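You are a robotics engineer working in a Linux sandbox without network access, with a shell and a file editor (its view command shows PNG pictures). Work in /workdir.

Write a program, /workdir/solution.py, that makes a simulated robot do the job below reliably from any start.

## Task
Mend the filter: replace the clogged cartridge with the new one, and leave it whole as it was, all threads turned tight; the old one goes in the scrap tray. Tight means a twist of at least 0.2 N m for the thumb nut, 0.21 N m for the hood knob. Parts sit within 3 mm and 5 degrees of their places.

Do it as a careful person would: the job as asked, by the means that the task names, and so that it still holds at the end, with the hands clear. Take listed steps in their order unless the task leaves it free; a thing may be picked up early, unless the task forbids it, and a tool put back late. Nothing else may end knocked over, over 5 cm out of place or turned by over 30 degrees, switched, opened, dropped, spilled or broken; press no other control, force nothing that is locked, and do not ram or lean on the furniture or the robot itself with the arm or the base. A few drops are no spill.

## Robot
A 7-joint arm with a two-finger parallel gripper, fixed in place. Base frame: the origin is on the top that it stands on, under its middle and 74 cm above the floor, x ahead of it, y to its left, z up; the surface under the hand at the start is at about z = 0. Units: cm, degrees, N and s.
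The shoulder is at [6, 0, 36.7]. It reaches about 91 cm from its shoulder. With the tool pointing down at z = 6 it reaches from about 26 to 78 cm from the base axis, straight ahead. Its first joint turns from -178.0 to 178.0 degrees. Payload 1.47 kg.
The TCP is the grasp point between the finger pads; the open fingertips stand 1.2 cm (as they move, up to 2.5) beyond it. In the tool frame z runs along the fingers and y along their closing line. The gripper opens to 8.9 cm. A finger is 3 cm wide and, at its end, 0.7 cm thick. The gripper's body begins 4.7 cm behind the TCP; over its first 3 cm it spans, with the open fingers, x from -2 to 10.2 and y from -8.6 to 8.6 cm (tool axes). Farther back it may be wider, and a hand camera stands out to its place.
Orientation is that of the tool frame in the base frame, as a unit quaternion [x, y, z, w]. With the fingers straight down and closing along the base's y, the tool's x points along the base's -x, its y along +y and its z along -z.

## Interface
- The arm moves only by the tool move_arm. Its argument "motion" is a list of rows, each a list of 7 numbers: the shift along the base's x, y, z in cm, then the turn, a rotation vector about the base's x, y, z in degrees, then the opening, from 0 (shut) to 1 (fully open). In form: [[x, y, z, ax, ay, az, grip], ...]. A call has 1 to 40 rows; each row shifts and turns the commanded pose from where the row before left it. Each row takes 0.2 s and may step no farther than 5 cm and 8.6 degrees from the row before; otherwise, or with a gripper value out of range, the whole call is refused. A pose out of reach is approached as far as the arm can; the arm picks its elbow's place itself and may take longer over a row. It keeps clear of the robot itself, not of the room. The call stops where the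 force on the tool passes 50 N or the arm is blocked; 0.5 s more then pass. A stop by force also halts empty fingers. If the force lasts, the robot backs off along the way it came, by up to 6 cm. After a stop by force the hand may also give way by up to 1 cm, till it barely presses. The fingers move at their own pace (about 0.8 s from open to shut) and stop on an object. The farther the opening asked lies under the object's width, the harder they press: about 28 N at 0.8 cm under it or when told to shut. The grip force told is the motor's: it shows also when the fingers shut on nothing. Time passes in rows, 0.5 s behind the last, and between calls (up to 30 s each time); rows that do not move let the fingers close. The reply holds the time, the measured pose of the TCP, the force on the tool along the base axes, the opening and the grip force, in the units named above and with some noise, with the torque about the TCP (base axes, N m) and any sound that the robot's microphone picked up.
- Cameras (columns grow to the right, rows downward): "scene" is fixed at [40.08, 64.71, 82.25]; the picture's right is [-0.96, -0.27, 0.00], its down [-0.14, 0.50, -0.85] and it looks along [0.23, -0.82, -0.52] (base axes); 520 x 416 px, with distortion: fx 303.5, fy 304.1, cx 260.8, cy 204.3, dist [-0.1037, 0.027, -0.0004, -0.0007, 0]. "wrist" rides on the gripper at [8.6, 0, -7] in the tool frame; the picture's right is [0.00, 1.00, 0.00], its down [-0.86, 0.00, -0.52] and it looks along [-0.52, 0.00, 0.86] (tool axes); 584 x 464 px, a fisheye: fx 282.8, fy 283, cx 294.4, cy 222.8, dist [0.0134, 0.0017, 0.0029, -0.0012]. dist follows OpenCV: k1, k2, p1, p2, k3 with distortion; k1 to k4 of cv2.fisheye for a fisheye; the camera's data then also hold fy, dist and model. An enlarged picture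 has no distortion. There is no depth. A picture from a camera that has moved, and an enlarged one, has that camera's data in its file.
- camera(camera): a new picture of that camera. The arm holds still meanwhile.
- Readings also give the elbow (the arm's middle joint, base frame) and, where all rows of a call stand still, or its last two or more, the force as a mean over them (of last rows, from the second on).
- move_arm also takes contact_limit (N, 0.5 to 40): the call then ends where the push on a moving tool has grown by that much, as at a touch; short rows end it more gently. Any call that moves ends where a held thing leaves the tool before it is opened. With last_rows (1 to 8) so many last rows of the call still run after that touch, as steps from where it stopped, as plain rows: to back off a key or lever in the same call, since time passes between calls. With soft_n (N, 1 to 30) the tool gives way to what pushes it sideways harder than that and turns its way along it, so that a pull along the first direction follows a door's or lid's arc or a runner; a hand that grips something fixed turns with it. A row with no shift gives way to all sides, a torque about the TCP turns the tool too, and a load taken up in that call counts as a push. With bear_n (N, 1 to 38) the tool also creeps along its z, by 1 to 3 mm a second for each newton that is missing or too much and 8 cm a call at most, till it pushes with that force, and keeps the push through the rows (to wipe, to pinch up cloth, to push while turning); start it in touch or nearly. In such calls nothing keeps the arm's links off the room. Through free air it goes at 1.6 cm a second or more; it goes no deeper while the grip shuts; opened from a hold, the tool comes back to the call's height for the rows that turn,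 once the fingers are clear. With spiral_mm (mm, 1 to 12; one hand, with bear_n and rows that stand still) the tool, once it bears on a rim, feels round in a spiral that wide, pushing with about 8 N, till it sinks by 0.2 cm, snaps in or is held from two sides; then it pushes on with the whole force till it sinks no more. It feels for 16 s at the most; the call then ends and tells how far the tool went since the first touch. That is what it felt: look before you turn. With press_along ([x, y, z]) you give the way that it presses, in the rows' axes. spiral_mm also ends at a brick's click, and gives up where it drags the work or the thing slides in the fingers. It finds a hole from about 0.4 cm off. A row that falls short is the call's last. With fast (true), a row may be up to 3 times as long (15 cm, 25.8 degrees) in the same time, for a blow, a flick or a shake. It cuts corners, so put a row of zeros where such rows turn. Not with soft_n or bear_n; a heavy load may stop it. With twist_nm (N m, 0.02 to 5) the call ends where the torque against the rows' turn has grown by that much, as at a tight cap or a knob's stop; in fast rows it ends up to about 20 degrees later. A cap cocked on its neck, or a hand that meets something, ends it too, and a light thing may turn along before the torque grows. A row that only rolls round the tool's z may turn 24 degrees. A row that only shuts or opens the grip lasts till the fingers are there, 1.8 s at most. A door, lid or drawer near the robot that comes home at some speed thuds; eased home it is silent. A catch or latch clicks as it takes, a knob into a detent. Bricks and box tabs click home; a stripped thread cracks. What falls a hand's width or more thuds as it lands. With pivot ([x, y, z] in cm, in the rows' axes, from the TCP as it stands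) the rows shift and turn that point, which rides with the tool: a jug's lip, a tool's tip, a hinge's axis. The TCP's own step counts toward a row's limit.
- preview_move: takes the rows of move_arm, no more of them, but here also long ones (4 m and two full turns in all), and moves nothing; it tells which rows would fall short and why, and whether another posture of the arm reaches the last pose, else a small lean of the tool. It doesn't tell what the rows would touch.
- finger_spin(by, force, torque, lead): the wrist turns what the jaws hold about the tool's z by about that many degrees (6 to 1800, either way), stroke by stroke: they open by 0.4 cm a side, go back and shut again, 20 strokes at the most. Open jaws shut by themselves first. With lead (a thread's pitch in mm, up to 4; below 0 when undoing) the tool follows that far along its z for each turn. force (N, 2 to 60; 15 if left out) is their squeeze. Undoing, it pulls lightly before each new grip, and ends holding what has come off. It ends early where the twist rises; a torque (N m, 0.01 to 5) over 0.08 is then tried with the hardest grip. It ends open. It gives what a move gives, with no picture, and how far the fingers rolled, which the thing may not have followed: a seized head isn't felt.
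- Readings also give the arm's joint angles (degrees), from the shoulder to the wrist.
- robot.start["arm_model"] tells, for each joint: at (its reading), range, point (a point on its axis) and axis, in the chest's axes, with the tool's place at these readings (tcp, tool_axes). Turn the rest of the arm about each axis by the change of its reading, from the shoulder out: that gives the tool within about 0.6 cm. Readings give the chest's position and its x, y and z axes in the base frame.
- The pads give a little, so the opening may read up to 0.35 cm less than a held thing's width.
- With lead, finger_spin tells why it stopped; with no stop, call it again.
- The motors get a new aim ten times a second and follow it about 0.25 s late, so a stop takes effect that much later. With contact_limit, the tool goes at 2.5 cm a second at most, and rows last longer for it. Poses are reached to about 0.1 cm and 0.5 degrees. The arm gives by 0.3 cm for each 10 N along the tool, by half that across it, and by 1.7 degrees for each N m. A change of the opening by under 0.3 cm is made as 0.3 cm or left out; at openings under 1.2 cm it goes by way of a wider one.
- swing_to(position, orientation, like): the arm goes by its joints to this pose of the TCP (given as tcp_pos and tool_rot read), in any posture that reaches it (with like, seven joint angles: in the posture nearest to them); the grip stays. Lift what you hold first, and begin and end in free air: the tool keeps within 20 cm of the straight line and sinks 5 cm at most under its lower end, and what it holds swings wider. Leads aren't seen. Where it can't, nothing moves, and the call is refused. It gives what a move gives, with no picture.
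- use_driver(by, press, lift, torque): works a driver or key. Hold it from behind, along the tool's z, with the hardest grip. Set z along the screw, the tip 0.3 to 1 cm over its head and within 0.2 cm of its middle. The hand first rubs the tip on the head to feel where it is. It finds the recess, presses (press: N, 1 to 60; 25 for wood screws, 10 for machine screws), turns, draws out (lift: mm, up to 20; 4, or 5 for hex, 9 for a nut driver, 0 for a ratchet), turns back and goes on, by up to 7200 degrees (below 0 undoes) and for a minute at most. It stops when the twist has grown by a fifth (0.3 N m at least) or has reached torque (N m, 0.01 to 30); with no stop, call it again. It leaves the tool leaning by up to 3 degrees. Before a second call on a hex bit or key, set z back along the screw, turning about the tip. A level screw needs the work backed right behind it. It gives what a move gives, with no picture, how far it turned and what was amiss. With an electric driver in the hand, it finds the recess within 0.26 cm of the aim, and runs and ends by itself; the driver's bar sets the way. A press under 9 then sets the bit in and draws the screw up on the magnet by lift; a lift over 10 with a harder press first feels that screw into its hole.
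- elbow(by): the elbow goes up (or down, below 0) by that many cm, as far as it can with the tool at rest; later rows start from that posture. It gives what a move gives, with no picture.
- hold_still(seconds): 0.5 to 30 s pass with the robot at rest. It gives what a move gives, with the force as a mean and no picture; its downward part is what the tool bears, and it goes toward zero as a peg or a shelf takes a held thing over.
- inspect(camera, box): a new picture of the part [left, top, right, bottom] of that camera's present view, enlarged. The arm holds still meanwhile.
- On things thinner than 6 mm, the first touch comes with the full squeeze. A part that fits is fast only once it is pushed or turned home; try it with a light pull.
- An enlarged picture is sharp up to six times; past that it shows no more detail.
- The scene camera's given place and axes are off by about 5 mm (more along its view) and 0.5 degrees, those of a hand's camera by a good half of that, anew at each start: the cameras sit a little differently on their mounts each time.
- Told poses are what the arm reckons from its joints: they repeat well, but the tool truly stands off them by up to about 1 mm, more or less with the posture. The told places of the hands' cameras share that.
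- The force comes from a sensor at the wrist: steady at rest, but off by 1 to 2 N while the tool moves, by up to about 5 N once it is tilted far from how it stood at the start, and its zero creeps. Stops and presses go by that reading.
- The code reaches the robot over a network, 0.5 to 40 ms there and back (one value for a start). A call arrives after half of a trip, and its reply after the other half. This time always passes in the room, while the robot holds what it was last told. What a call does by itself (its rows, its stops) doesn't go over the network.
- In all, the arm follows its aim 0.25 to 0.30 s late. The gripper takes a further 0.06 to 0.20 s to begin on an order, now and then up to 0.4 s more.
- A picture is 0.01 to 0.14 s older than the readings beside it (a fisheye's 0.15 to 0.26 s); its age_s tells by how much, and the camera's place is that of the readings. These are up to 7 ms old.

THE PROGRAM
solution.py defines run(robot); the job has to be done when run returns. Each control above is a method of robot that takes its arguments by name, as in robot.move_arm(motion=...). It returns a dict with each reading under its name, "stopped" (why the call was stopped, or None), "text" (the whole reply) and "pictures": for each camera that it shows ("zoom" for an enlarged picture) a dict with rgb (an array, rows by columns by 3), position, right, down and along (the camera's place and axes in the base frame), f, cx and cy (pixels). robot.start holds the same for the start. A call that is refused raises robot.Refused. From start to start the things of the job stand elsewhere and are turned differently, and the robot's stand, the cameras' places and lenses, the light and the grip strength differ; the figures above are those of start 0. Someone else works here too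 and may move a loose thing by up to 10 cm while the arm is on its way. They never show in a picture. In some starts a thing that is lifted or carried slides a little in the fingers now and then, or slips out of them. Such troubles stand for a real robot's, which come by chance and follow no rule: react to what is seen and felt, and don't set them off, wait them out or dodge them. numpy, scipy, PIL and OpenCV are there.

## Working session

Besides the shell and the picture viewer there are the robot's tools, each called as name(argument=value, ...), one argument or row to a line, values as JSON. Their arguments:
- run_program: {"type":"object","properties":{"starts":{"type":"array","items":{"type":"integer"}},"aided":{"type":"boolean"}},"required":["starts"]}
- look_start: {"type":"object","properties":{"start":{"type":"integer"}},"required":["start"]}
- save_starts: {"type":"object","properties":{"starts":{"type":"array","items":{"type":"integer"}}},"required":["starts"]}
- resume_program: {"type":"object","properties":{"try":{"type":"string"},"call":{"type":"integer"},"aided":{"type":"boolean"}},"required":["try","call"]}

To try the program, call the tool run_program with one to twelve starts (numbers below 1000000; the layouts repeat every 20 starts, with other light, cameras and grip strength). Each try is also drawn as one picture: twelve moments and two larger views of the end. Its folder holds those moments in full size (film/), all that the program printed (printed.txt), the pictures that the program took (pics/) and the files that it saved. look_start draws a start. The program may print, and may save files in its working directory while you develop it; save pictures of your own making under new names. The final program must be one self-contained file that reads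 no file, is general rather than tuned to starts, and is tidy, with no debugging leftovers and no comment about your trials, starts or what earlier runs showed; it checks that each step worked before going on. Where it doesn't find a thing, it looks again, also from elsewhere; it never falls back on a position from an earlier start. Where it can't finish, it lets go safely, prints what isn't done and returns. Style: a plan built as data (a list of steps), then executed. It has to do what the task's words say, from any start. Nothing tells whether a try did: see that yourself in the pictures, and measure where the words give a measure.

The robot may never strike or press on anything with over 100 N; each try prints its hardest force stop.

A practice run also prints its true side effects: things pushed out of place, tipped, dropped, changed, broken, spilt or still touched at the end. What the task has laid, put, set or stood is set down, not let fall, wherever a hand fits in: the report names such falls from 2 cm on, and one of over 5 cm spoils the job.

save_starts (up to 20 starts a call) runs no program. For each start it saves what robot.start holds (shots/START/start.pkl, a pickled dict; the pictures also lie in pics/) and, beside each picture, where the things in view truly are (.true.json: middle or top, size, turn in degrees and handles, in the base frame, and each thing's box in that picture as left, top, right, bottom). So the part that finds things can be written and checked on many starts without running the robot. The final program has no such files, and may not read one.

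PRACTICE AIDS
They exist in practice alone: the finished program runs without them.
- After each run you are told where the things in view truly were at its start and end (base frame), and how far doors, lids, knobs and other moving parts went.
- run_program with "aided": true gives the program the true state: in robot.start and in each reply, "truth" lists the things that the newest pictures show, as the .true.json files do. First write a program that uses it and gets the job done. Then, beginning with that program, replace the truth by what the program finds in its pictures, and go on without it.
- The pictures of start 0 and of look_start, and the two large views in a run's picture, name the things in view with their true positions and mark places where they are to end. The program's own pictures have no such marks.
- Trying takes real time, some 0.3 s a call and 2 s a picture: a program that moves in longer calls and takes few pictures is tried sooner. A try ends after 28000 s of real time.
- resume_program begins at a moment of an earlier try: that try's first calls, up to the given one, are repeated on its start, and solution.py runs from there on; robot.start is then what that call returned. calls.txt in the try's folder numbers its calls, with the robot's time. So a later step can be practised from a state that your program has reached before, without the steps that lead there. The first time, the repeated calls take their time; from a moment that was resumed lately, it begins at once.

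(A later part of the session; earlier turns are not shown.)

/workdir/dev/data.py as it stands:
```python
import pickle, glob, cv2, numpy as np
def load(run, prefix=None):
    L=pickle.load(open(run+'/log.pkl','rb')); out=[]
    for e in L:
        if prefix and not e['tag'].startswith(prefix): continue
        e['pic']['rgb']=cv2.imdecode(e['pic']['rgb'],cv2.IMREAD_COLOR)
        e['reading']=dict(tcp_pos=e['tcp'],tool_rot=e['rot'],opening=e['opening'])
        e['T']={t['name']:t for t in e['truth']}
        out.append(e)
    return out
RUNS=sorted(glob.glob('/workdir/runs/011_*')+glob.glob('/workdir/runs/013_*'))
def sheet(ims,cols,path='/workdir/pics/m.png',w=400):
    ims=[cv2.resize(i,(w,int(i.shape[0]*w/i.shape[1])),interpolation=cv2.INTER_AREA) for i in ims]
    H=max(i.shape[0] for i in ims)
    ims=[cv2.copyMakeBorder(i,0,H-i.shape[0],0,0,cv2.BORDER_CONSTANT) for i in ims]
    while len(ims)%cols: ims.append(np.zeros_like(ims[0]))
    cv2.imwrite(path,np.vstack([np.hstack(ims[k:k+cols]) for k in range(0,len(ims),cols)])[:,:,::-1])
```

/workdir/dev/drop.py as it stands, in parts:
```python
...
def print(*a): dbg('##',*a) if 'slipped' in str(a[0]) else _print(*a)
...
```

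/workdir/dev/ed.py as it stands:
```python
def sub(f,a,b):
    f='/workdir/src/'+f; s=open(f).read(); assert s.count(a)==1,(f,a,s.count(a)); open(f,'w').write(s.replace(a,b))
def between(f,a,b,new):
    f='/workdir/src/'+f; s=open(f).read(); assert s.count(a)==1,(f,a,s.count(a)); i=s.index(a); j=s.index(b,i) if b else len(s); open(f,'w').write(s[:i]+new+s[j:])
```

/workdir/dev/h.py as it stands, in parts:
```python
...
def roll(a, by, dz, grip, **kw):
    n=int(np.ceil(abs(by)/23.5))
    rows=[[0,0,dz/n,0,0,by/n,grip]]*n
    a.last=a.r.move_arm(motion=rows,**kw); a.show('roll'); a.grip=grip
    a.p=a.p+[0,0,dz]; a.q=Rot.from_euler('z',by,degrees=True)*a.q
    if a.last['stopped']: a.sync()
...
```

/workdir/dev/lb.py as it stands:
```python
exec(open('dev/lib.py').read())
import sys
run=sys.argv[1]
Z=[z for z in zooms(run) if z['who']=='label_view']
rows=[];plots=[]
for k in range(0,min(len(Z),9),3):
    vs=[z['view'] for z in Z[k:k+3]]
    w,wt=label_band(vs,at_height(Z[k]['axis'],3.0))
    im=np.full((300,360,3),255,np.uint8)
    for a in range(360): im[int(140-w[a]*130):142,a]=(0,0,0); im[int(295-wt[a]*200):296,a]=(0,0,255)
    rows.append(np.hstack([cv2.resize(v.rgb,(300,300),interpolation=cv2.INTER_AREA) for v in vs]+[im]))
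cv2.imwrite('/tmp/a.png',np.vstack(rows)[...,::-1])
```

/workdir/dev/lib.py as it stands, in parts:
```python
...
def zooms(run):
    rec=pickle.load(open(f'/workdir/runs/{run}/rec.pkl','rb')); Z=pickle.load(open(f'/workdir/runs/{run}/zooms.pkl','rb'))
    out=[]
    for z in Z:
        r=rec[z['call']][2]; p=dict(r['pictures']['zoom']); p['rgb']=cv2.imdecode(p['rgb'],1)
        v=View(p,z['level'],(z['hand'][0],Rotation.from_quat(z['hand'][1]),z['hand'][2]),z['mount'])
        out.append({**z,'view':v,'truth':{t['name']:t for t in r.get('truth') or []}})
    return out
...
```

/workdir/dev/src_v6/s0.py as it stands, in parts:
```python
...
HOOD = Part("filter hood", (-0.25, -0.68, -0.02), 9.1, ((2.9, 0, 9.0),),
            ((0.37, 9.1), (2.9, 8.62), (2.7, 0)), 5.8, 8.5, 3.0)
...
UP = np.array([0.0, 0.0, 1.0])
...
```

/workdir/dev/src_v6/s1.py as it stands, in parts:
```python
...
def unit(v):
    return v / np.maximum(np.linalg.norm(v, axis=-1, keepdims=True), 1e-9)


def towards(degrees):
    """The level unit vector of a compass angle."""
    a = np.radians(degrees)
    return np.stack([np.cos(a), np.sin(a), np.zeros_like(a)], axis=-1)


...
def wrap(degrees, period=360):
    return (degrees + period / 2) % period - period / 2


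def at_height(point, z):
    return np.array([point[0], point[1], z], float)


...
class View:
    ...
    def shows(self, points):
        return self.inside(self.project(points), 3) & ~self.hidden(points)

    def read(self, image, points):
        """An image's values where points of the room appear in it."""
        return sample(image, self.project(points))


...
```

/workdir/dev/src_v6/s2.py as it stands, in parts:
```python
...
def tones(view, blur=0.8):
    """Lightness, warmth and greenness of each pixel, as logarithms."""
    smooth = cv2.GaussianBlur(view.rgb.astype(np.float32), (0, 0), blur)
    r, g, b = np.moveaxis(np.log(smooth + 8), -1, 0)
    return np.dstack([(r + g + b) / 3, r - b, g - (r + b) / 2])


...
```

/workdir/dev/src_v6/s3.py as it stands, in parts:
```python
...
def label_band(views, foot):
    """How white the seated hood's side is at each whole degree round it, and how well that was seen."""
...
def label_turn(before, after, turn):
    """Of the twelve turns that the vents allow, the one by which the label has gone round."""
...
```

```bash
cd /workdir; sed -n 340,670p src/s7.py
```

```text
                return
            self.turn_over(pose, grasp)
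        raise Trouble(f"the {part.name} could not be picked up upright")

    def turn_over(self, pose, grasp):
        """Puts a fallen part that is now held on a free place, turned as far toward upright as the grasp allows."""
        arm, bench, part = self.arm, self.bench, pose.part
        pitch = min(grasp.pitch + grasp.turn, 70)
        nod = tool_turn(0, pitch) * tool_turn(grasp.heading, grasp.pitch).inv()
        held = pose.moved(-grasp.tcp).moved(0, nod.as_rotvec(), BASE)
        lowest = hand_sag(pitch, grasp.width) + 0.1
        height = max(held.sag - held.middle[2], lowest)
        blocked = [self.axis]
        for view in self.lookouts():
            places = [(tcp, heading) for tcp, heading in bench.tilted_places(held, view, height, pitch, grasp.opening)
                      if apart(blocked, tcp).min() > 8]
            tcp, heading = next((place for place in places[:20] if arm.reaches(*place, pitch)), (None, None))
            if tcp is None:
                continue
            arm.go(at_height(tcp, arm.aim[2]), heading)
            arm.relax(15)
            arm.go(at_height(tcp, TRAVEL), pitch=pitch, rest=2)
            arm.move(at_height(tcp, max(height - 0.8, lowest)), step=0.4, contact_limit=3)
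            if arm.tcp[2] < height + 1.2:
                self.let_settle(part, grasp)
                return
            blocked.append(tcp)
        raise Trouble(f"there is no room to turn the {part.name} over")

    def let_settle(self, part, grasp):
        """Lets a part come to rest between the fingers. The disc is drawn off its edge, to tip onto its foot."""
        arm = self.arm
        if grasp.turn > 150:
            arm.release_moving(grasp.opening + 1, -6 * towards(arm.heading))
        else:
            arm.release(grasp.width + 0.5)
            arm.wait(1.5)
            arm.release(grasp.opening + 1)
        self.bench.loose[part] = Pose.standing(part, at_height(arm.tcp + arm.tool.apply(1.5 * UP), 0))
        arm.rise(TRAVEL)
        arm.go(pitch=0.0)

    # ------------------------------------------------ putting down

    def set_down(self, part, foot, heading):
        """Lowers the held part till it rests, and lets go. Returns False if something was in the way.

        A touch that twice comes early by the same amount shows that the part has slid down in the fingers."""
        arm = self.arm
        tcp, high = foot + part.hold * UP, arm.aim[2]
        arm.go(at_height(tcp, high), heading)
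        rests = arm.move(tcp + 1.5 * UP, step=0.5, contact_limit=6) or arm.move(tcp - UP, step=0.3, contact_limit=3)
        before, self.early = self.early, arm.tcp[2] - tcp[2]
        slid = self.early < part.overlap + 0.2 and abs(self.early - before) < 0.5
        if not rests or self.early > 1.15 and not slid:
            arm.go(at_height(tcp, high), rest=2)
            return False
        arm.release(part.width + 1.6)
        self.bench.loose[part] = Pose.standing(part, foot)
        arm.go(foot + (part.height + HOVER) * UP)
        return True

    def lookouts(self):
        """Views of the bench from over the filter, one after the other as they are needed."""
        for roll in (0, -80, 80):
            self.over_filter(SURVEY - 2, self.azimuth + np.clip(self.arm.heading - self.azimuth + roll, -90, 90))
            yield self.overview()

    def choose_parking(self, part):
        for view in self.lookouts():
            choice = self.bench.parking(part, view, self.azimuth + (60 if part.pitch else 0))
            if choice:
                return choice
        raise Trouble(f"there is no free place for the {part.name}")

    def park(self, part, choice):
        for _ in range(4):
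            if self.set_down(part, *choice):
                return
            choice = self.choose_parking(part)
        raise Trouble(f"the {part.name} could not be set down")

    def take_off(self, part):
        """Takes the top part off the filter and stands it on the bench."""
        bench = self.bench
        for _ in range(6):
            try:
                choice = self.choose_parking(part)
                self.fetch(part, self.azimuth + np.clip(choice[1] - self.azimuth, -90, 90))
                self.park(part, choice)
                self.locate(part)
            except Slipped:
                self.recover(part)
            pose = bench.loose.get(part)
            if pose and pose.upright and pose.foot[2] < 0.3 and apart(pose.middle, self.axis) > 8.5:
                return
        raise Trouble(f"the {part.name} could not be set aside")

    def tray_spot(self):
        """The place in the tray nearest its middle that the arm reaches with ease."""
        spots = level_grid(self.bench.tray[0], 5, 0.25).reshape(-1, 3)
        spots = spots[self.bench.tray_margin(spots) > OLD.radius + 1.3]
        radius = apart(spots, BASE)
        strain = np.maximum(REACH[0] + 1.5 - radius, 0) + np.maximum(radius - REACH[1] + 1.5, 0)
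        return at_height(spots[np.argmin(10 * strain + apart(spots, self.bench.tray[0]))], TRAY_FLOOR)

    def scrap(self, part):
        """Takes the top part off the filter and stands it in the scrap tray."""
        arm, bench = self.arm, self.bench
        for _ in range(6):
            try:
                if not arm.load:
                    self.over_filter(SURVEY - 2, gap=FULL_OPENING)
                    self.find_tray([self.overview()])
                    self.fetch(part, arm.heading)
                spot = self.tray_spot()
                heading = bench.best_heading(spot + part.hold * UP, part.width + 1.6, part, arm.heading)
                arm.go(at_height(spot, arm.aim[2]), heading, rest=2)
                view = arm.look()
                bench.tray = tray_outline([view], spot) or bench.tray
                if bench.tray_margin(spot) < part.radius + 0.8 or not self.set_down(part, spot, heading):
                    continue
                self.locate(part)
                arm.go(within_reach(at_height(arm.aim, TRAVEL + 4)), rest=2)
                self.find_tray([self.overview()])
                if bench.in_tray(part):
                    return
            except Slipped:
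                self.recover(part)
            except Trouble:
                if arm.load or not bench.in_tray(part):
                    raise
                return
        raise Trouble(f"the {part.name} is not in the scrap tray")

    # ------------------------------------------------ putting on

    def in_hand(self, part):
        """Where the held part's foot is from the TCP, and by how much its top leans toward the camera."""
        arm = self.arm
        ahead, side, down = arm.tool.as_matrix().T
        pose = Pose(part, arm.tcp + down * (part.hold - part.height / 2), -down)
        view = arm.zoom(pose.top - pose.axis * min(part.height / 2, 2), part.radius + 1.6)
        arm.go()
        slid, share, _ = fit_shifted(pose.moved((part.overlap / 2 - 0.2) * down), view, down[None],
                                     part.overlap / 2 + 0.3)
        if part is HOOD:
            guesses = [slid] + [pose.moved(drop * down) for drop in np.arange(0, part.overlap, 0.7)]
            fits = (fit_vents(guess, view, np.eye(3), [side]) for guess in guesses)
            pose = next((found[0] for found in fits if found), pose)
            if lean(pose.axis) < 2.2:
                pose = Pose.standing(part, at_height(arm.tcp, pose.foot[2]))
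        elif share > 0.4:
            free, better, _ = fit_shifted(slid, view, np.array([ahead, down]), 0.8, [side])
            pose = free if better > share + 0.35 and better > 0.6 else slid
        tilt = np.degrees(np.arcsin(pose.axis @ ahead))
        return arm.tool.inv().apply(pose.foot - arm.tcp), tilt if abs(tilt) > 1.5 else 0.0

    def lower_onto_rod(self, part, heading):
        """Brings the held part over the rod and lowers it till it rests. Returns how far the TCP is from its foot."""
        arm = self.arm
        arm.go(at_height(self.axis, part.carry), heading, rest=2)
        foot, tilt = self.in_hand(part)
        offset = -tool_turn(heading, tilt).apply(foot)
        arm.go(at_height(self.axis, OVER_ROD) + offset, pitch=tilt)
        step = 0.18 if part.pitch else 0.5
        if not arm.move(at_height(self.axis, part.seat - 0.8) + offset, step=step, contact_limit=6):
            raise Trouble(f"the {part.name} met nothing on its way down")
        return offset

    def work_down(self, part, offset, depth):
        """Presses a part that has caught on an edge, feeling for the way in, till its foot is at a depth."""
        arm = self.arm
        for spiral in (None, 3, 5, 5):
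            if arm.tcp[2] - offset[2] < depth:
                return True
            arm.grip(part.width, hard=True)
            arm.bear(8, spiral)
            arm.move(at_height(arm.aim, part.seat - 0.8 + offset[2]), step=0.4, contact_limit=3)
        return arm.tcp[2] - offset[2] < depth

    def put_on(self, part):
        """Puts a loose part on the filter and sees that it is down on its seat, or on the start of its thread."""
        arm, bench = self.arm, self.bench
        depth = part.seat + (1.0 if part.pitch else 0.3)
        for attempt in range(7):
            try:
                if not arm.load:
                    self.fetch(part, self.azimuth + 45 * (-1) ** attempt)
                heading = self.azimuth + (90 if part.pitch else np.clip(arm.heading - self.azimuth, -90, 90))
                offset = self.lower_onto_rod(part, heading)
                down = self.work_down(part, offset, depth)
                if not down and (part.pitch or arm.tcp[2] - offset[2] > ROD_TOP - 1.5):
                    arm.grip(part.width)
                    arm.go(at_height(arm.aim, part.carry), step=1.0)
                    continue
                bench.stack.append(part)
                if part.pitch and not self.screw_on(part):
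                    continue
                arm.release(part.width + 1.6)
            except Slipped:
                self.recover(part)
            if part in bench.stack:
                pose = self.seen_on_rod(part)
                if pose and pose.foot[2] < part.seat + 0.3:
                    return
                if not pose:
                    self.recover(part)
        raise Trouble(f"the {part.name} does not go down to its seat")

    def screw_on(self, part):
        """Runs a part down its thread by half turns. Returns whether it got to where the twist rises."""
        arm = self.arm
        tcp = arm.aim
        for stroke in range(20):
            tcp = at_height(tcp, max(tcp[2] - part.pitch / 2, part.seat + part.hold - 0.05))
            if arm.move(tcp, self.azimuth - 90, twist_nm=0.12) and stroke >= 7:
                return True
            self.wind_back(part, self.azimuth + 90)
            tcp = at_height(self.axis, tcp[2])
        arm.release(part.width + 1.6)
        return False

    def tighten(self, part):
        """Turns a part on in small steps, till the wrist has felt well over the twist asked for three times."""
        arm, felt = self.arm, [0.0] * 3
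        for enough in (1.4, 1.3, 1.15):
            zero = arm.twist
            self.grip_on_rod(part, self.azimuth + 80, hard=True)
            while arm.heading > self.azimuth - 80 and sorted(felt)[-3] < 1.4 * part.tight:
                arm.move(heading=arm.heading - 3)
                felt.append(arm.twist - zero)
            arm.release(part.width + 1.6)
            arm.rise(TRAVEL)
            if sorted(felt)[-3] >= enough * part.tight:
                return
        raise Trouble(f"the {part.name} took only {sorted(felt)[-3]:.2f} N m")

    def hood_error(self, error=None):
        """How far the seated hood is turned from where it was; the label tells that where it is not yet known."""
        arm = self.arm
        if error is None:
            label = label_band([self.label_view() for _ in self.circle(self.axis)], at_height(self.axis, HOOD.seat))
        self.over_filter(HOOD_TOP + HOVER, gap=FULL_OPENING)
        view = arm.zoom(at_height(self.axis, HOOD_TOP), 4)
        found = fit_vents(Pose.standing(HOOD, at_height(self.axis, HOOD.seat)), view, np.eye(3))
        if not found:
            raise Trouble("the hood's vents are not to be seen")
        turn = found[1] - self.vent_turn
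        return label_turn(self.label, label, turn) if error is None else error + wrap(turn - error, 30)

    def align_hood(self, error=None):
        """Turns the hood so that its label faces as it did."""
        arm, error = self.arm, self.hood_error(error)
        for attempt in range(6):
            if abs(error) < 2:
                return
            turn = -np.clip(error, -150, 150)
            self.grip_on_rod(HOOD, self.azimuth - turn / 2 + 4 * attempt)
            arm.move(heading=arm.heading + turn, twist_nm=0.4)
            arm.release(FULL_OPENING)
            error = self.hood_error(error + turn)
        print(f"The hood is left turned by {error:.0f} degrees.")

    def check_hood(self):
        """Slackens the knob and starts over if tightening it has dragged the hood round."""
        for _ in range(4):
            error = self.hood_error()
            if abs(error) < 4:
                return
            self.grip_on_rod(KNOB, self.azimuth - 40, hard=True)
            self.arm.move(heading=self.azimuth + 40)
            self.arm.release(FULL_OPENING)
            self.align_hood(error)
            self.tighten(KNOB)
        raise Trouble("the knob keeps dragging the hood round")

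    # ------------------------------------------------ ending

    def withdraw(self):
        """Sets down whatever is still held and takes the hand clear."""
        arm = self.arm
        if arm.load:
            grasp = self.taken_from
            if apart(arm.aim, grasp.tcp) > 1:
                arm.rise(max(TRAVEL, arm.load.carry))
                arm.go(at_height(grasp.tcp, arm.aim[2]), grasp.heading, grasp.pitch)
            arm.move(at_height(arm.aim, grasp.tcp[2]), step=0.4, contact_limit=4)
        arm.release(arm.reading["opening"] + 1.6)
        arm.rise(SURVEY)


PLAN = [
    ("find the filter", Job.find_filter),
    ("find the scrap tray and the new cartridge", Job.survey),
    ("take off the hood knob", Job.take_off, KNOB),
    ("take off the hood", Job.take_off, HOOD),
    ("take off the thumb nut", Job.take_off, NUT),
    ("take off the clamp disc", Job.take_off, DISC),
    ("put the clogged cartridge in the scrap tray", Job.scrap, OLD),
    ("put on the new cartridge", Job.put_on, NEW),
    ("put on the clamp disc", Job.put_on, DISC),
    ("screw on the thumb nut", Job.put_on, NUT),
    ("tighten the thumb nut", Job.tighten, NUT),
    ("put on the hood", Job.put_on, HOOD),
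    ("turn the hood as it was", Job.align_hood),
    ("screw on the hood knob", Job.put_on, KNOB),
    ("tighten the hood knob", Job.tighten, KNOB),
    ("see that the hood has stayed in place", Job.check_hood),
]


def run(robot):
    job = Job(robot)
    for number, (name, step, *arguments) in enumerate(PLAN):
        try:
            step(job, *arguments)
        except (Trouble, Slipped, robot.Refused) as reason:
            left = "; ".join(entry[0] for entry in PLAN[number:])
            print(f"Stopped: {str(reason) or 'a part slipped'}. Not done: {left}.")
            break
        print("Done:", name)
    try:
        job.withdraw()
    except (Trouble, Slipped, robot.Refused):
        print("The hand could not be taken clear.")
```

```bash
cd /workdir; ls runs | tail -100 | tr '\n' ' '; python3 dev/lb.py 044_start144
```

```text
035_start32 035_start35 035_start37 035_start53 035_start58 035_start59 035_start60 035_start61 035_start62 035_start63 036_start45 036_start46 037_start64 037_start65 037_start66 037_start67 037_start68 037_start69 037_start70 037_start71 037_start72 037_start73 037_start74 037_start75 038_start76 038_start77 038_start78 038_start79 038_start80 038_start81 038_start82 038_start83 038_start84 038_start85 038_start86 038_start87 039_start88 039_start89 039_start90 039_start91 039_start92 039_start93 039_start94 039_start95 039_start96 039_start97 039_start98 039_start99 040_start102 040_start103 040_start104 040_start112 040_start115 040_start118 040_start132 040_start135 040_start138 040_start72 040_start92 040_start98 041_start100 041_start101 041_start105 041_start106 041_start107 041_start108 041_start109 041_start110 041_start111 041_start113 041_start114 041_start116 042_start106 042_start117 042_start119 042_start120 042_start121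 042_start122 042_start123 042_start124 042_start125 042_start126 042_start127 042_start128 043_start129 043_start130 043_start131 043_start133 044_start134 044_start136 044_start137 044_start139 044_start140 044_start141 044_start142 044_start143 044_start144 044_start145 044_start146 044_start147 
```

View /tmp/a.png

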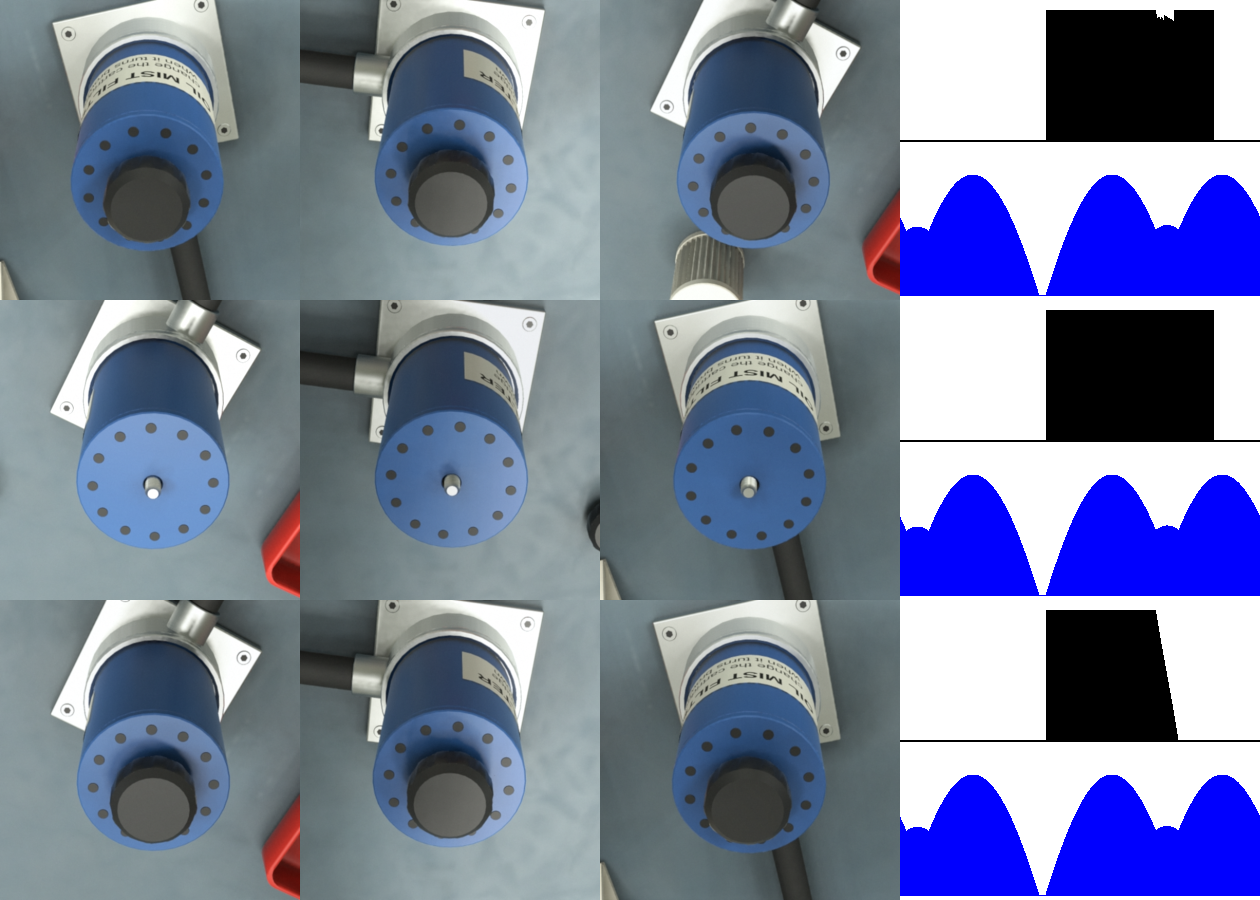

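```bash
cd /workdir; cat > dev/lb2.py <<'EOF'
exec(open('dev/lib.py').read())
import os,sys
from multiprocessing import Pool
runs=sorted(r for r in os.listdir('runs') if r[:3]>='035' and os.path.exists(f'runs/{r}/zooms.pkl'))
def f(run):
    out=[]
    try: Z=[z for z in zooms(run) if z['who']=='label_view']
    except Exception as e: return run,[]
    for z in Z:
        view=z['view']; foot=at_height(z['axis'],3.0)
        around=towards(np.arange(360.0))
        T=tones(view)
        band = foot + HOOD.radius * around[:, None] + np.linspace(2.6, 4.6, 9)[:, None] * UP
        seen = np.clip(around @ unit((view.pos - foot) * [1, 1, 0]) - 0.4, 0, 1) * view.shows(band).all(axis=1)
        w=view.read(T,band)[...,1]
        old=np.median(view.read(T,foot+HOOD.height*UP+1.9*around)[:,1])
        up=foot + HOOD.radius * around[:, None] + np.linspace(6, 8, 5)[:, None] * UP
        side=np.median(view.read(T,up)[seen>0][...,1]) if (seen>0).any() else np.nan
        top=np.percentile(view.read(T,foot+HOOD.height*UP+2.7*around)[:,1],25)
        out.append((old,side,top,w[seen>0].mean(axis=1),seen,w))
    return run,out
with Pool(8) as p: R=p.map(f,runs)
pickle.dump(R,open('/tmp/lb2.pkl','wb'))
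print(len(R),sum(len(o) for _,o in R))
EOF
time python3 dev/lb2.py; nproc
cat > dev/lb3.py <<'EOF'
import pickle,numpy as np
R=pickle.load(open('/tmp/lb2.pkl','rb'))
for name,i in (('old',0),('side',1),('top',2)):
    d=np.concatenate([(o[5][o[4]>0]-o[i]).ravel() for _,os_ in R for o in os_])
    h,e=np.histogram(d,np.arange(-1,1.8,0.1))
    print(name,' '.join('%.1f:%.2f'%(a,100*b/len(d)) for a,b in zip(e,h)))
print(np.percentile([o[0] for _,os_ in R for o in os_],[0,1,10,50,90,99,100]))
print(np.percentile([o[1] for _,os_ in R for o in os_],[0,1,10,50,90,99,100]))
print(np.percentile([o[2] for _,os_ in R for o in os_],[0,1,10,50,90,99,100]))
EOF
python3 dev/lb3.py
```

```text
88 747
2
old -1.0:0.00 -0.9:0.00 -0.8:0.00 -0.7:0.00 -0.6:0.00 -0.5:0.01 -0.4:0.35 -0.3:7.04 -0.2:13.99 -0.1:14.61 -0.0:9.11 0.1:4.43 0.2:1.91 0.3:0.90 0.4:1.37 0.5:1.96 0.6:7.32 0.7:16.40 0.8:15.98 0.9:4.62 1.0:0.00 1.1:0.00 1.2:0.00 1.3:0.00 1.4:0.00 1.5:0.00 1.6:0.00
side -1.0:0.00 -0.9:0.00 -0.8:0.00 -0.7:0.00 -0.6:0.00 -0.5:0.00 -0.4:0.00 -0.3:0.00 -0.2:0.13 -0.1:10.75 -0.0:20.68 0.1:11.72 0.2:5.29 0.3:2.53 0.4:0.96 0.5:0.61 0.6:2.17 0.7:16.96 0.8:28.12 0.9:0.08 1.0:0.00 1.1:0.00 1.2:0.00 1.3:0.00 1.4:0.00 1.5:0.00 1.6:0.00
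top -1.0:0.00 -0.9:0.00 -0.8:0.00 -0.7:0.00 -0.6:0.00 -0.5:0.00 -0.4:0.01 -0.3:0.01 -0.2:2.06 -0.1:14.59 -0.0:17.55 0.1:10.31 0.2:4.65 0.3:2.18 0.4:0.81 0.5:0.70 0.6:1.13 0.7:6.22 0.8:25.49 0.9:14.28 1.0:0.00 1.1:0.00 1.2:0.00 1.3:0.00 1.4:0.00 1.5:0.00 1.6:0.00
[-1.02322197 -0.91136858 -0.79368694 -0.6049304  -0.3756673  -0.25102207
 -0.11914489]
[-0.98202133 -0.90777654 -0.82178581 -0.6951192  -0.54737585 -0.4176804
 -0.39476633]
[-1.03097486 -0.95477547 -0.8576492  -0.72093606 -0.53188213 -0.37957777
 -0.32882476]
real	0m30.801s
user	0m51.904s
sys	0m5.836s
```

```bash
cd /workdir; python3 - <<'EOF'
exec(open('dev/ed.py').read())
between('s3.py','def label_band(views, foot):','def label_turn(','''def label_band(views, foot):
    """How white the seated hood's side is at each whole degree round it, and how well that was seen."""
    around = towards(np.arange(360.0))
    band, above = (foot + HOOD.radius * around[:, None] + np.linspace(low, low + 2, 9)[:, None] * UP
                   for low in (2.6, 6.0))
    white, weight = 0, 0
    for view in views:
        facing = np.clip(around @ unit((view.pos - foot) * [1, 1, 0]) - 0.4, 0, 1)
        warmth = tones(view)[..., 1].copy()
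        blue = np.median(view.read(warmth, above[facing > 0]))
        seen = facing * view.shows(band).all(axis=1)
        white, weight = white + seen * (view.read(warmth, band) > blue + 0.5).mean(axis=1), weight + seen
    return white / np.maximum(weight, 1e-6), weight


''')
EOF
cat > dev/lb4.py <<'EOF'
exec(open('dev/lib.py').read())
import os,sys
from multiprocessing import Pool
runs=sorted(r for r in os.listdir('runs') if r[:3]>=sys.argv[1] and os.path.exists(f'runs/{r}/zooms.pkl'))
def f(run):
    out=[]
    try: Z=[z for z in zooms(run) if z['who']=='label_view']
    except Exception as e: return run,[]
    B=[]
    for k in range(0,len(Z)-2,3):
        T={}
        for z in Z[k:k+3]: T.update(z['truth'])
        B.append((label_band([z['view'] for z in Z[k:k+3]],at_height(Z[k]['axis'],3.0)),T.get('filter hood',{}).get('yaw')))
    for b,y in B[1:]:
        def mismatch(candidate):
            white, weight = (np.roll(values, -int(round(candidate))) for values in b)
            both = np.minimum(weight, B[0][0][1])
            return (both * (white - B[0][0][0]) ** 2).sum() / max(both.sum(), 1e-6)
        fine=min(range(-180,180),key=mismatch)
        turn=fine if y is None else wrap(y-B[0][1])
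        ms=sorted((mismatch(wrap(turn+30*k)),wrap(turn+30*k)) for k in range(12))
        out.append((None if y is None else turn,fine,ms[0][1],ms[0][0],ms[1][0]))
    return run,out
with Pool(2) as p: R=p.map(f,runs)
n=0;worst=[]
for run,o in R:
    for t,fine,best,m0,m1 in o:
        n+=1; worst.append((m1-m0,run,t,fine,best,m0,m1))
        if t is not None and (abs(wrap(t-best))>1 or abs(wrap(t-fine))>3): print('OFF',run,t,fine,best,m0,m1)
print(n)
for w in sorted(worst,key=lambda w:w[0])[:8]: print(w)
print(max(w[5] for w in worst))
EOF
python3 dev/lb4.py 035; grep -n "hood_error\|label_turn" runs/044_start137/dbg.txt
```

```text
161
(np.float64(0.09481472841888905), '041_start111', 0.0, 1, 0.0, np.float64(0.005711402736084756), np.float64(0.1005261311549738))
(np.float64(0.0976781564904887), '042_start126', 1.0, 3, 1.0, np.float64(0.007529111558356373), np.float64(0.10520726804884507))
(np.float64(0.09880210564713102), '044_start143', 0.0, -1, 0.0, np.float64(0.005926967532846185), np.float64(0.1047290731799772))
(np.float64(0.09996042818597836), '041_start110', -1.0, -1, -1.0, np.float64(0.001372397269320357), np.float64(0.10133282545529872))
(np.float64(0.101536511741402), '041_start110', -1.0, -1, -1.0, np.float64(0.0022710024443786123), np.float64(0.10380751418578062))
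(np.float64(0.10199282240602746), '042_start123', 2.0, 3, 2.0, np.float64(0.004606302255596707), np.float64(0.10659912466162416))
(np.float64(0.10287634071046635), '041_start111', 0.0, 0, 0.0, np.float64(0.0015925106469305583), np.float64(0.1044688513573969))
(np.float64(0.10325139924723492), '042_start126', 1.0, 2, 1.0, np.float64(0.0037290346982172613), np.float64(0.10698043394545219))
0.009614252427786943
756:> hood_error None
769:  = label_turn 2.75
770:< hood_error 2.75
789:> hood_error 0.00
794:< hood_error 0.01
923:> hood_error
939:  = label_turn -4.43
940:< hood_error -4.43
963:  > hood_error -4.43
968:  < hood_error -4.19
987:  > hood_error 0.00
993:  < hood_error 0.05
1045:> hood_error
1058:  = label_turn 0.05
1059:< hood_error 0.05
```

```bash
cd /workdir; for r in 041_start106 044_start140 042_start106; do echo == $r; awk '/> put_on hood knob/{f=1} f{print}' runs/$r/dbg.txt | head -48 | cut -c1-210; done
```

```text
== 041_start106
== 044_start140
== 042_start106
```

```bash
cd /workdir; for r in 041_start106 044_start140 042_start106; do echo == $r; grep -n "put_on" runs/$r/dbg.txt; n=$(grep -n "^> lower_onto_rod\|> lower_onto_rod hood knob" runs/$r/dbg.txt | tail -1 | cut -d: -f1); sed -n "$((n-14)),$((n+24))p" runs/$r/dbg.txt | cut -c1-220; done
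```

```text
== 041_start106
        . 489 inspect
      < close_view .
      = fit_shifted (d knob@[50.03 -5.78  0.  ] lean 0/0, 0.95, 120)
      = fit_shifted (d knob@[49.97 -5.63  1.9 ] lean 180/0, 0.54, 145)
      = has_colour True
    < seen_standing d knob@[50.03 -5.78  0.  ] lean 0/0
  < locate d knob@[50.03 -5.78  0.  ] lean 0/0
  > reach_for hood knob grasp [50.  -5.8  2.9] h-57 w3.2 p0 turn0
    . 490 t747 [50.05, -5.72, 8.9] h-56 p0.3 F [-0.1, 0.4, -0.5] Tz -0.01 o 4.4 0.1 
    . 491 t748 [50.0, -5.79, 8.79] h-56 p0.3 F [-0.1, 0.4, -0.4] Tz -0.01 o 4.4 0.0 
    . 492 t751 [50.0, -5.85, 2.78] h-56 p0.3 F [-0.1, 0.3, -0.4] Tz 0.0 o 4.4 0.1 contact_limit=5 
    . 493 t753 [50.0, -5.86, 2.79] h-56 p0.3 F [0.0, 0.0, -0.2] Tz 0.0 o 3.08 16.2 
  < reach_for True
  . 494 t755 [50.01, -5.82, 16.89] h-56 p0.1 F [-0.1, 0.2, -0.7] Tz -0.01 o 3.08 16.7 
> lower_onto_rod hood knob 69.69
  . 495 t759 [45.9, -17.03, 16.88] h70 p0.1 F [-0.3, 0.2, -0.6] Tz -0.01 o 3.08 16.2 
  . 496 t760 [45.87, -17.0, 16.97] h70 p0.1 F [-0.4, 0.3, -0.6] Tz 0.0 o 3.08 16.0 
  > in_hand hood knob
    . 497 inspect
       TRUTH hood knob [45.9, -17.1, 15.1] yaw 85.0 tilt 0
    . 498 t761 [45.87, -17.0, 16.97] h70 p0.1 F [-0.4, 0.1, -0.6] Tz 0.0 o 3.08 17.1 
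    = fit_shifted (d knob@[ 45.87 -17.    14.37] lean 0/-55, 0.72, 120)
    = fit_shifted (d knob@[ 45.82 -17.11  14.19] lean 1/-102, 0.80, 121)
  < in_hand ([0.   0.   2.65], 0.00)
  . 499 t762 [45.9, -17.05, 16.75] h70 p0.1 F [0.2, 0.2, -0.5] Tz 0.0 o 3.08 16.7 
  . 500 t763 [46.04, -16.75, 15.52] h70 p0.5 F [1.5, 2.0, -4.3] Tz 0.0 o 3.08 15.9 contact_limit=6 stopped in row 4: the force on the tool passed its
< lower_onto_rod [-0.   -0.    2.65]
> work_down hood knob [-0.   -0.    2.65] 13.10
< work_down True
> screw_on hood knob
  . 501 t766 [46.06, -16.84, 15.62] h-110 p-0.3 F [-0.2, 0.4, -0.6] Tz -0.01 o 3.08 16.0 twist_nm=0.12 
  . 502 t767 [46.05, -16.84, 15.61] h-110 p-0.3 F [-0.3, 0.5, -0.3] Tz -0.01 o 4.2 0.1 
  . 503 t769 [46.03, -16.84, 15.62] h70 p-0.1 F [-0.1, 0.3, -0.6] Tz -0.01 o 4.2 0.0 
  . 504 t770 [46.02, -16.85, 15.61] h70 p-0.2 F [-0.2, 0.2, -0.5] Tz -0.03 o 3.12 18.4 
  . 505 t776 [45.96, -17.1, 15.56] h-110 p-0.2 F [-1.8, 1.1, -0.6] Tz 0.0 o 3.08 18.1 twist_nm=0.12 
  . 506 t777 [46.03, -17.15, 15.63] h-110 p-0.2 F [-0.2, -0.1, -0.7] Tz -0.01 o 4.25 0.1 
  . 507 t779 [46.02, -17.1, 15.65] h70 p-0.1 F [-0.4, 0.1, -0.7] Tz 0.0 o 4.25 0.1 
  . 508 t780 [45.95, -17.09, 15.64] h69 p-0.1 F [-2.4, 1.2, 0.5] Tz 0.02 o 3.08 19.4 
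  . 509 t782 [46.01, -16.87, 15.6] h-110 p-0.5 F [-2.5, 5.2, 0.6] Tz 0.02 o 3.08 18.6 twist_nm=0.12 
== 044_start140
        . 490 inspect
      < close_view .
      = fit_shifted (d knob@[50.11 -0.87  0.  ] lean 0/0, 0.88, 120)
      = fit_shifted (d knob@[50.03 -0.73  1.9 ] lean 180/0, 0.55, 146)
      = has_colour True
    < seen_standing d knob@[50.11 -0.87  0.  ] lean 0/0
  < locate d knob@[50.11 -0.87  0.  ] lean 0/0
  > reach_for hood knob grasp [50.1 -0.9  2.9] h-51 w3.2 p0 turn0
    . 491 t757 [50.17, -0.88, 8.9] h-51 p-0.0 F [0.0, 0.0, -0.1] Tz 0.02 o 4.41 0.1 
    . 492 t758 [50.08, -0.82, 8.89] h-51 p-0.0 F [0.1, 0.1, -0.2] Tz 0.02 o 4.41 0.0 
    . 493 t761 [50.16, -0.84, 2.88] h-51 p-0.0 F [0.1, 0.0, -0.2] Tz 0.0 o 4.41 0.0 contact_limit=5 
    . 494 t762 [50.11, -0.88, 2.86] h-51 p-0.0 F [0.1, 0.3, 0.0] Tz 0.0 o 3.12 18.4 
  < reach_for True
  . 495 t764 [50.04, -0.83, 17.26] h-51 p-0.0 F [0.0, 0.2, -0.4] Tz 0.01 o 3.12 17.7 
> lower_onto_rod hood knob 75.38
  . 496 t768 [46.08, -12.06, 17.23] h76 p0.0 F [0.0, 0.3, -0.5] Tz 0.01 o 3.12 18.4 
  > in_hand hood knob
    . 497 inspect
       TRUTH hood knob [46.1, -12.2, 15.3] yaw 93.0 tilt 1
    . 498 t768 [46.08, -12.06, 17.23] h76 p0.0 F [0.0, 0.3, -0.5] Tz 0.0 o 3.12 17.7 
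    = fit_shifted (d knob@[ 46.09 -12.06  14.45] lean 0/173, 0.51, 120)
    = fit_shifted (d knob@[ 46.03 -12.3   14.27] lean 2/80, 0.53, 120)
  < in_hand ([0.   0.   2.79], 0.00)
  . 499 t770 [46.1, -12.06, 16.82] h75 p0.0 F [0.0, 0.2, -0.2] Tz 0.02 o 3.12 18.1 
  . 500 t772 [46.06, -11.81, 15.68] h76 p0.6 F [0.7, 2.5, -0.2] Tz 0.02 o 3.08 18.0 contact_limit=6 stopped in row 9: the force on the tool passed its
< lower_onto_rod [-0.   -0.    2.79]
> work_down hood knob [-0.   -0.    2.79] 13.10
< work_down True
> screw_on hood knob
  . 501 t774 [46.01, -11.94, 15.62] h-105 p-0.1 F [0.2, -2.3, -0.2] Tz 0.01 o 3.08 16.8 twist_nm=0.12 
  . 502 t776 [46.04, -11.85, 15.59] h-105 p-0.2 F [0.0, 0.0, -0.2] Tz 0.01 o 4.2 0.0 
  . 503 t778 [46.0, -11.92, 15.63] h76 p-0.4 F [0.1, 0.3, -0.3] Tz 0.01 o 4.2 0.1 
  . 504 t779 [46.05, -11.83, 15.63] h75 p-0.3 F [1.2, 2.4, -0.2] Tz 0.02 o 3.08 19.1 
  . 505 t784 [45.99, -12.06, 15.57] h-105 p-0.3 F [1.7, 3.0, -0.4] Tz 0.04 o 3.08 18.4 twist_nm=0.12 
  . 506 t785 [45.99, -12.09, 15.64] h-105 p-0.3 F [0.0, 0.3, -0.2] Tz 0.0 o 4.24 0.2 
  . 507 t787 [46.01, -12.14, 15.67] h75 p-0.3 F [0.1, 0.3, -0.4] Tz 0.01 o 4.24 0.0 
  . 508 t788 [45.98, -12.13, 15.64] h75 p-0.3 F [0.2, 0.3, -0.3] Tz 0.0 o 3.08 18.3 
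  . 509 t791 [46.09, -11.76, 15.59] h-105 p-0.5 F [0.1, 7.4, 0.3] Tz 0.03 o 3.08 18.2 twist_nm=0.12 
  . 510 t792 [46.08, -11.76, 15.58] h-105 p-0.5 F [0.1, 0.3, -0.3] Tz 0.0 o 4.24 0.1 
== 042_start106
          . 565 t886 [47.86, -5.29, 8.91] h45 p0.0 F [-0.1, 0.1, -0.2] Tz -0.01 o 5.2 0.0 
        . 566 inspect
      < close_view .
      = fit_shifted (d knob@[47.83 -5.2   0.  ] lean 0/0, 0.88, 120)
      = fit_shifted (d knob@[47.74 -5.31  1.9 ] lean 180/0, 0.54, 145)
      = has_colour True
    < seen_standing d knob@[47.83 -5.2   0.  ] lean 0/0
  < locate d knob@[47.83 -5.2   0.  ] lean 0/0
  > reach_for hood knob grasp [47.8 -5.2  2.9] h44 w3.2 p0 turn0
    . 567 t888 [47.81, -5.22, 8.89] h45 p0.0 F [0.0, 0.1, -0.3] Tz -0.01 o 4.4 0.0 
    . 568 t891 [47.85, -5.24, 2.9] h45 p0.0 F [0.0, -0.1, 0.0] Tz -0.01 o 4.4 0.1 contact_limit=5 
    . 569 t892 [47.85, -5.24, 2.89] h45 p0.0 F [0.0, -0.2, -0.1] Tz -0.01 o 3.2 18.4 
  < reach_for True
  . 570 t894 [47.79, -5.25, 16.98] h45 p0.0 F [0.0, 0.0, -0.3] Tz -0.01 o 3.2 17.8 
> lower_onto_rod hood knob 69.69
  . 571 t896 [45.88, -17.01, 17.01] h70 p0.2 F [-0.3, 0.1, -0.2] Tz -0.02 o 3.2 18.8 
  . 572 t897 [45.93, -16.94, 16.93] h70 p0.2 F [-0.4, -0.2, -0.2] Tz -0.01 o 3.2 18.6 
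  > in_hand hood knob
    . 573 inspect
       TRUTH hood knob [46.0, -16.9, 15.0] yaw -15.0 tilt 0
    . 574 t898 [45.93, -16.94, 16.94] h70 p0.2 F [-0.1, -0.2, 0.1] Tz -0.01 o 3.2 18.3 
    = fit_shifted (d knob@[ 45.94 -16.93  13.98] lean 0/-145, 0.86, 120)
    = fit_shifted (d knob@[ 45.95 -16.9   13.99] lean 1/-119, 0.87, 120)
  < in_hand ([-0.   -0.    3.01], 0.00)
  . 575 t899 [45.93, -16.94, 17.0] h70 p0.2 F [0.0, 0.0, -0.1] Tz -0.01 o 3.2 18.0 
  . 576 t901 [45.94, -17.02, 15.64] h70 p0.2 F [0.1, -0.3, 0.1] Tz 0.0 o 3.15 15.9 contact_limit=6 stopped in row 10: the force on the tool changed b
< lower_onto_rod [0.   0.   3.01]
> work_down hood knob [0.   0.   3.01] 13.10
< work_down True
> screw_on hood knob
  . 577 t903 [45.98, -16.93, 15.58] h-110 p0.0 F [1.2, 2.2, -0.6] Tz 0.02 o 3.15 15.9 twist_nm=0.12 
  . 578 t904 [45.95, -17.02, 15.58] h-110 p0.1 F [0.0, -0.2, -0.1] Tz 0.0 o 4.2 0.0 
  . 579 t907 [45.9, -17.01, 15.57] h70 p-0.1 F [-0.1, 0.2, -0.1] Tz 0.0 o 4.2 0.1 
  . 580 t908 [45.97, -17.01, 15.6] h71 p0.0 F [-0.2, 0.1, 0.6] Tz -0.02 o 3.15 18.3 
  . 581 t910 [45.99, -16.94, 15.55] h-110 p-0.2 F [0.4, 2.6, 2.2] Tz 0.02 o 3.15 18.1 twist_nm=0.12 
  . 582 t911 [45.93, -17.04, 15.42] h-110 p-0.2 F [0.0, -0.1, -0.1] Tz 0.0 o 4.2 0.1 
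  . 583 t913 [45.9, -16.96, 15.49] h71 p-0.2 F [-0.2, 0.4, -0.3] Tz 0.0 o 4.2 0.0 
  . 584 t914 [45.95, -17.0, 15.53] h70 p-0.2 F [-1.0, 0.3, 2.7] Tz 0.0 o 3.15 18.4 
  . 585 t917 [45.98, -16.97, 15.5] h-110 p-0.3 F [0.1, 1.8, 2.3] Tz 0.02 o 3.15 18.0 twist_nm=0.12 
```

```bash
cd /workdir; ls runs/044_start140; cat runs/044_start140/printed.txt; python3 - <<'EOF'
import pickle
for r in ('041_start106','044_start140'):
    rec=pickle.load(open(f'/workdir/runs/{r}/rec.pkl','rb'))
    print(rec[500][2]['text'])
EOF
grep -l "passed its" runs/0[34]*/dbg.txt | tr '\n' ' '; grep -h "passed its" runs/0[34]*/dbg.txt | cut -c1-170 | tail -30
```

```text
calls.txt
dbg.txt
film
film.png
pics
printed.txt
rec.pkl
solution.py
zooms.pkl
clock: 763.0
tcp_pos: [46.04, -16.75, 15.52]
tool_rot: [0.82, 0.573, 0.004, -0.002]
wrist_force: [1.5, 2.0, -4.3]
wrist_torque: [0.07, -0.14, 0.0]
opening: 3.08
finger_force: 15.9
joint angles: [-23.2, 10.5, 0.4, 136.2, 0.8, 33.2, -93.5]
elbow: [15.7, -4.11, 64.61]
joints allow a turn about the tool's z of: [310.0, -90.0]
chest position: [0.01, -0.0, 36.71]
chest axes: [[1.0, 0.0, -0.0001], [0.0, 1.0, 0.0], [0.0001, 0.0, 1.0]]
stops so far: 1, the hardest at 50 N
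stopped in row 4: the force on the tool passed its limit at 50 N (the readings are from after the stop); the commanded pose is now the measured one
clock: 771.7
tcp_pos: [46.06, -11.81, 15.68]
tool_rot: [0.789, 0.614, 0.003, -0.005]
wrist_force: [0.7, 2.5, -0.2]
wrist_torque: [0.01, -0.01, 0.02]
opening: 3.08
finger_force: 18.0
joint angles: [-2.4, 8.1, -14.0, 139.3, 4.7, 33.1, -96.0]
elbow: [15.1, -1.6, 65.0]
joints allow a turn about the tool's z of: [310.0, -80.0]
chest position: [0.02, -0.01, 36.71]
chest axes: [[1.0, 0.0, 0.0], [0.0, 1.0, 0.0], [0.0, 0.0, 1.0]]
stops so far: 1, the hardest at 50 N
stopped in row 9: the force on the tool passed its limit at 50 N (the readings are from after the stop); the commanded pose is now the measured one
runs/030_start32/dbg.txt runs/030_start34/dbg.txt runs/030_start36/dbg.txt runs/034_start24/dbg.txt runs/041_start106/dbg.txt runs/044_start140/dbg.txt             . 1007 t1834 [54.24, -15.31, 2.84] h-86 p0.2 F [2.5, 1.2, 0.5] Tz -0.01 o 5.25 0.4 stopped in row 2: the force on the tool passed its
    . 870 t1521 [59.75, -23.33, 8.52] h-51 p-8.5 F [-0.5, -0.6, 0.4] Tz 0.0 o 5.18 0.0 stopped in row 3: the force on the tool passed its
    . 131 t179 [45.97, -6.9, 15.79] h82 p0.1 F [0.0, 0.1, -0.3] Tz 0.01 o 3.12 17.1 contact_limit=5 stopped in row 3: the force on the tool passed its
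    . 1064 t1985 [59.06, -15.25, 10.18] h-75 p0.2 F [0.3, 0.1, 0.4] Tz 0.01 o 5.14 0.0 stopped in row 2: the force on the tool passed its
  . 500 t763 [46.04, -16.75, 15.52] h70 p0.5 F [1.5, 2.0, -4.3] Tz 0.0 o 3.08 15.9 contact_limit=6 stopped in row 4: the force on the tool passed its
  . 500 t772 [46.06, -11.81, 15.68] h76 p0.6 F [0.7, 2.5, -0.2] Tz 0.02 o 3.08 18.0 contact_limit=6 stopped in row 9: the force on the tool passed its
```

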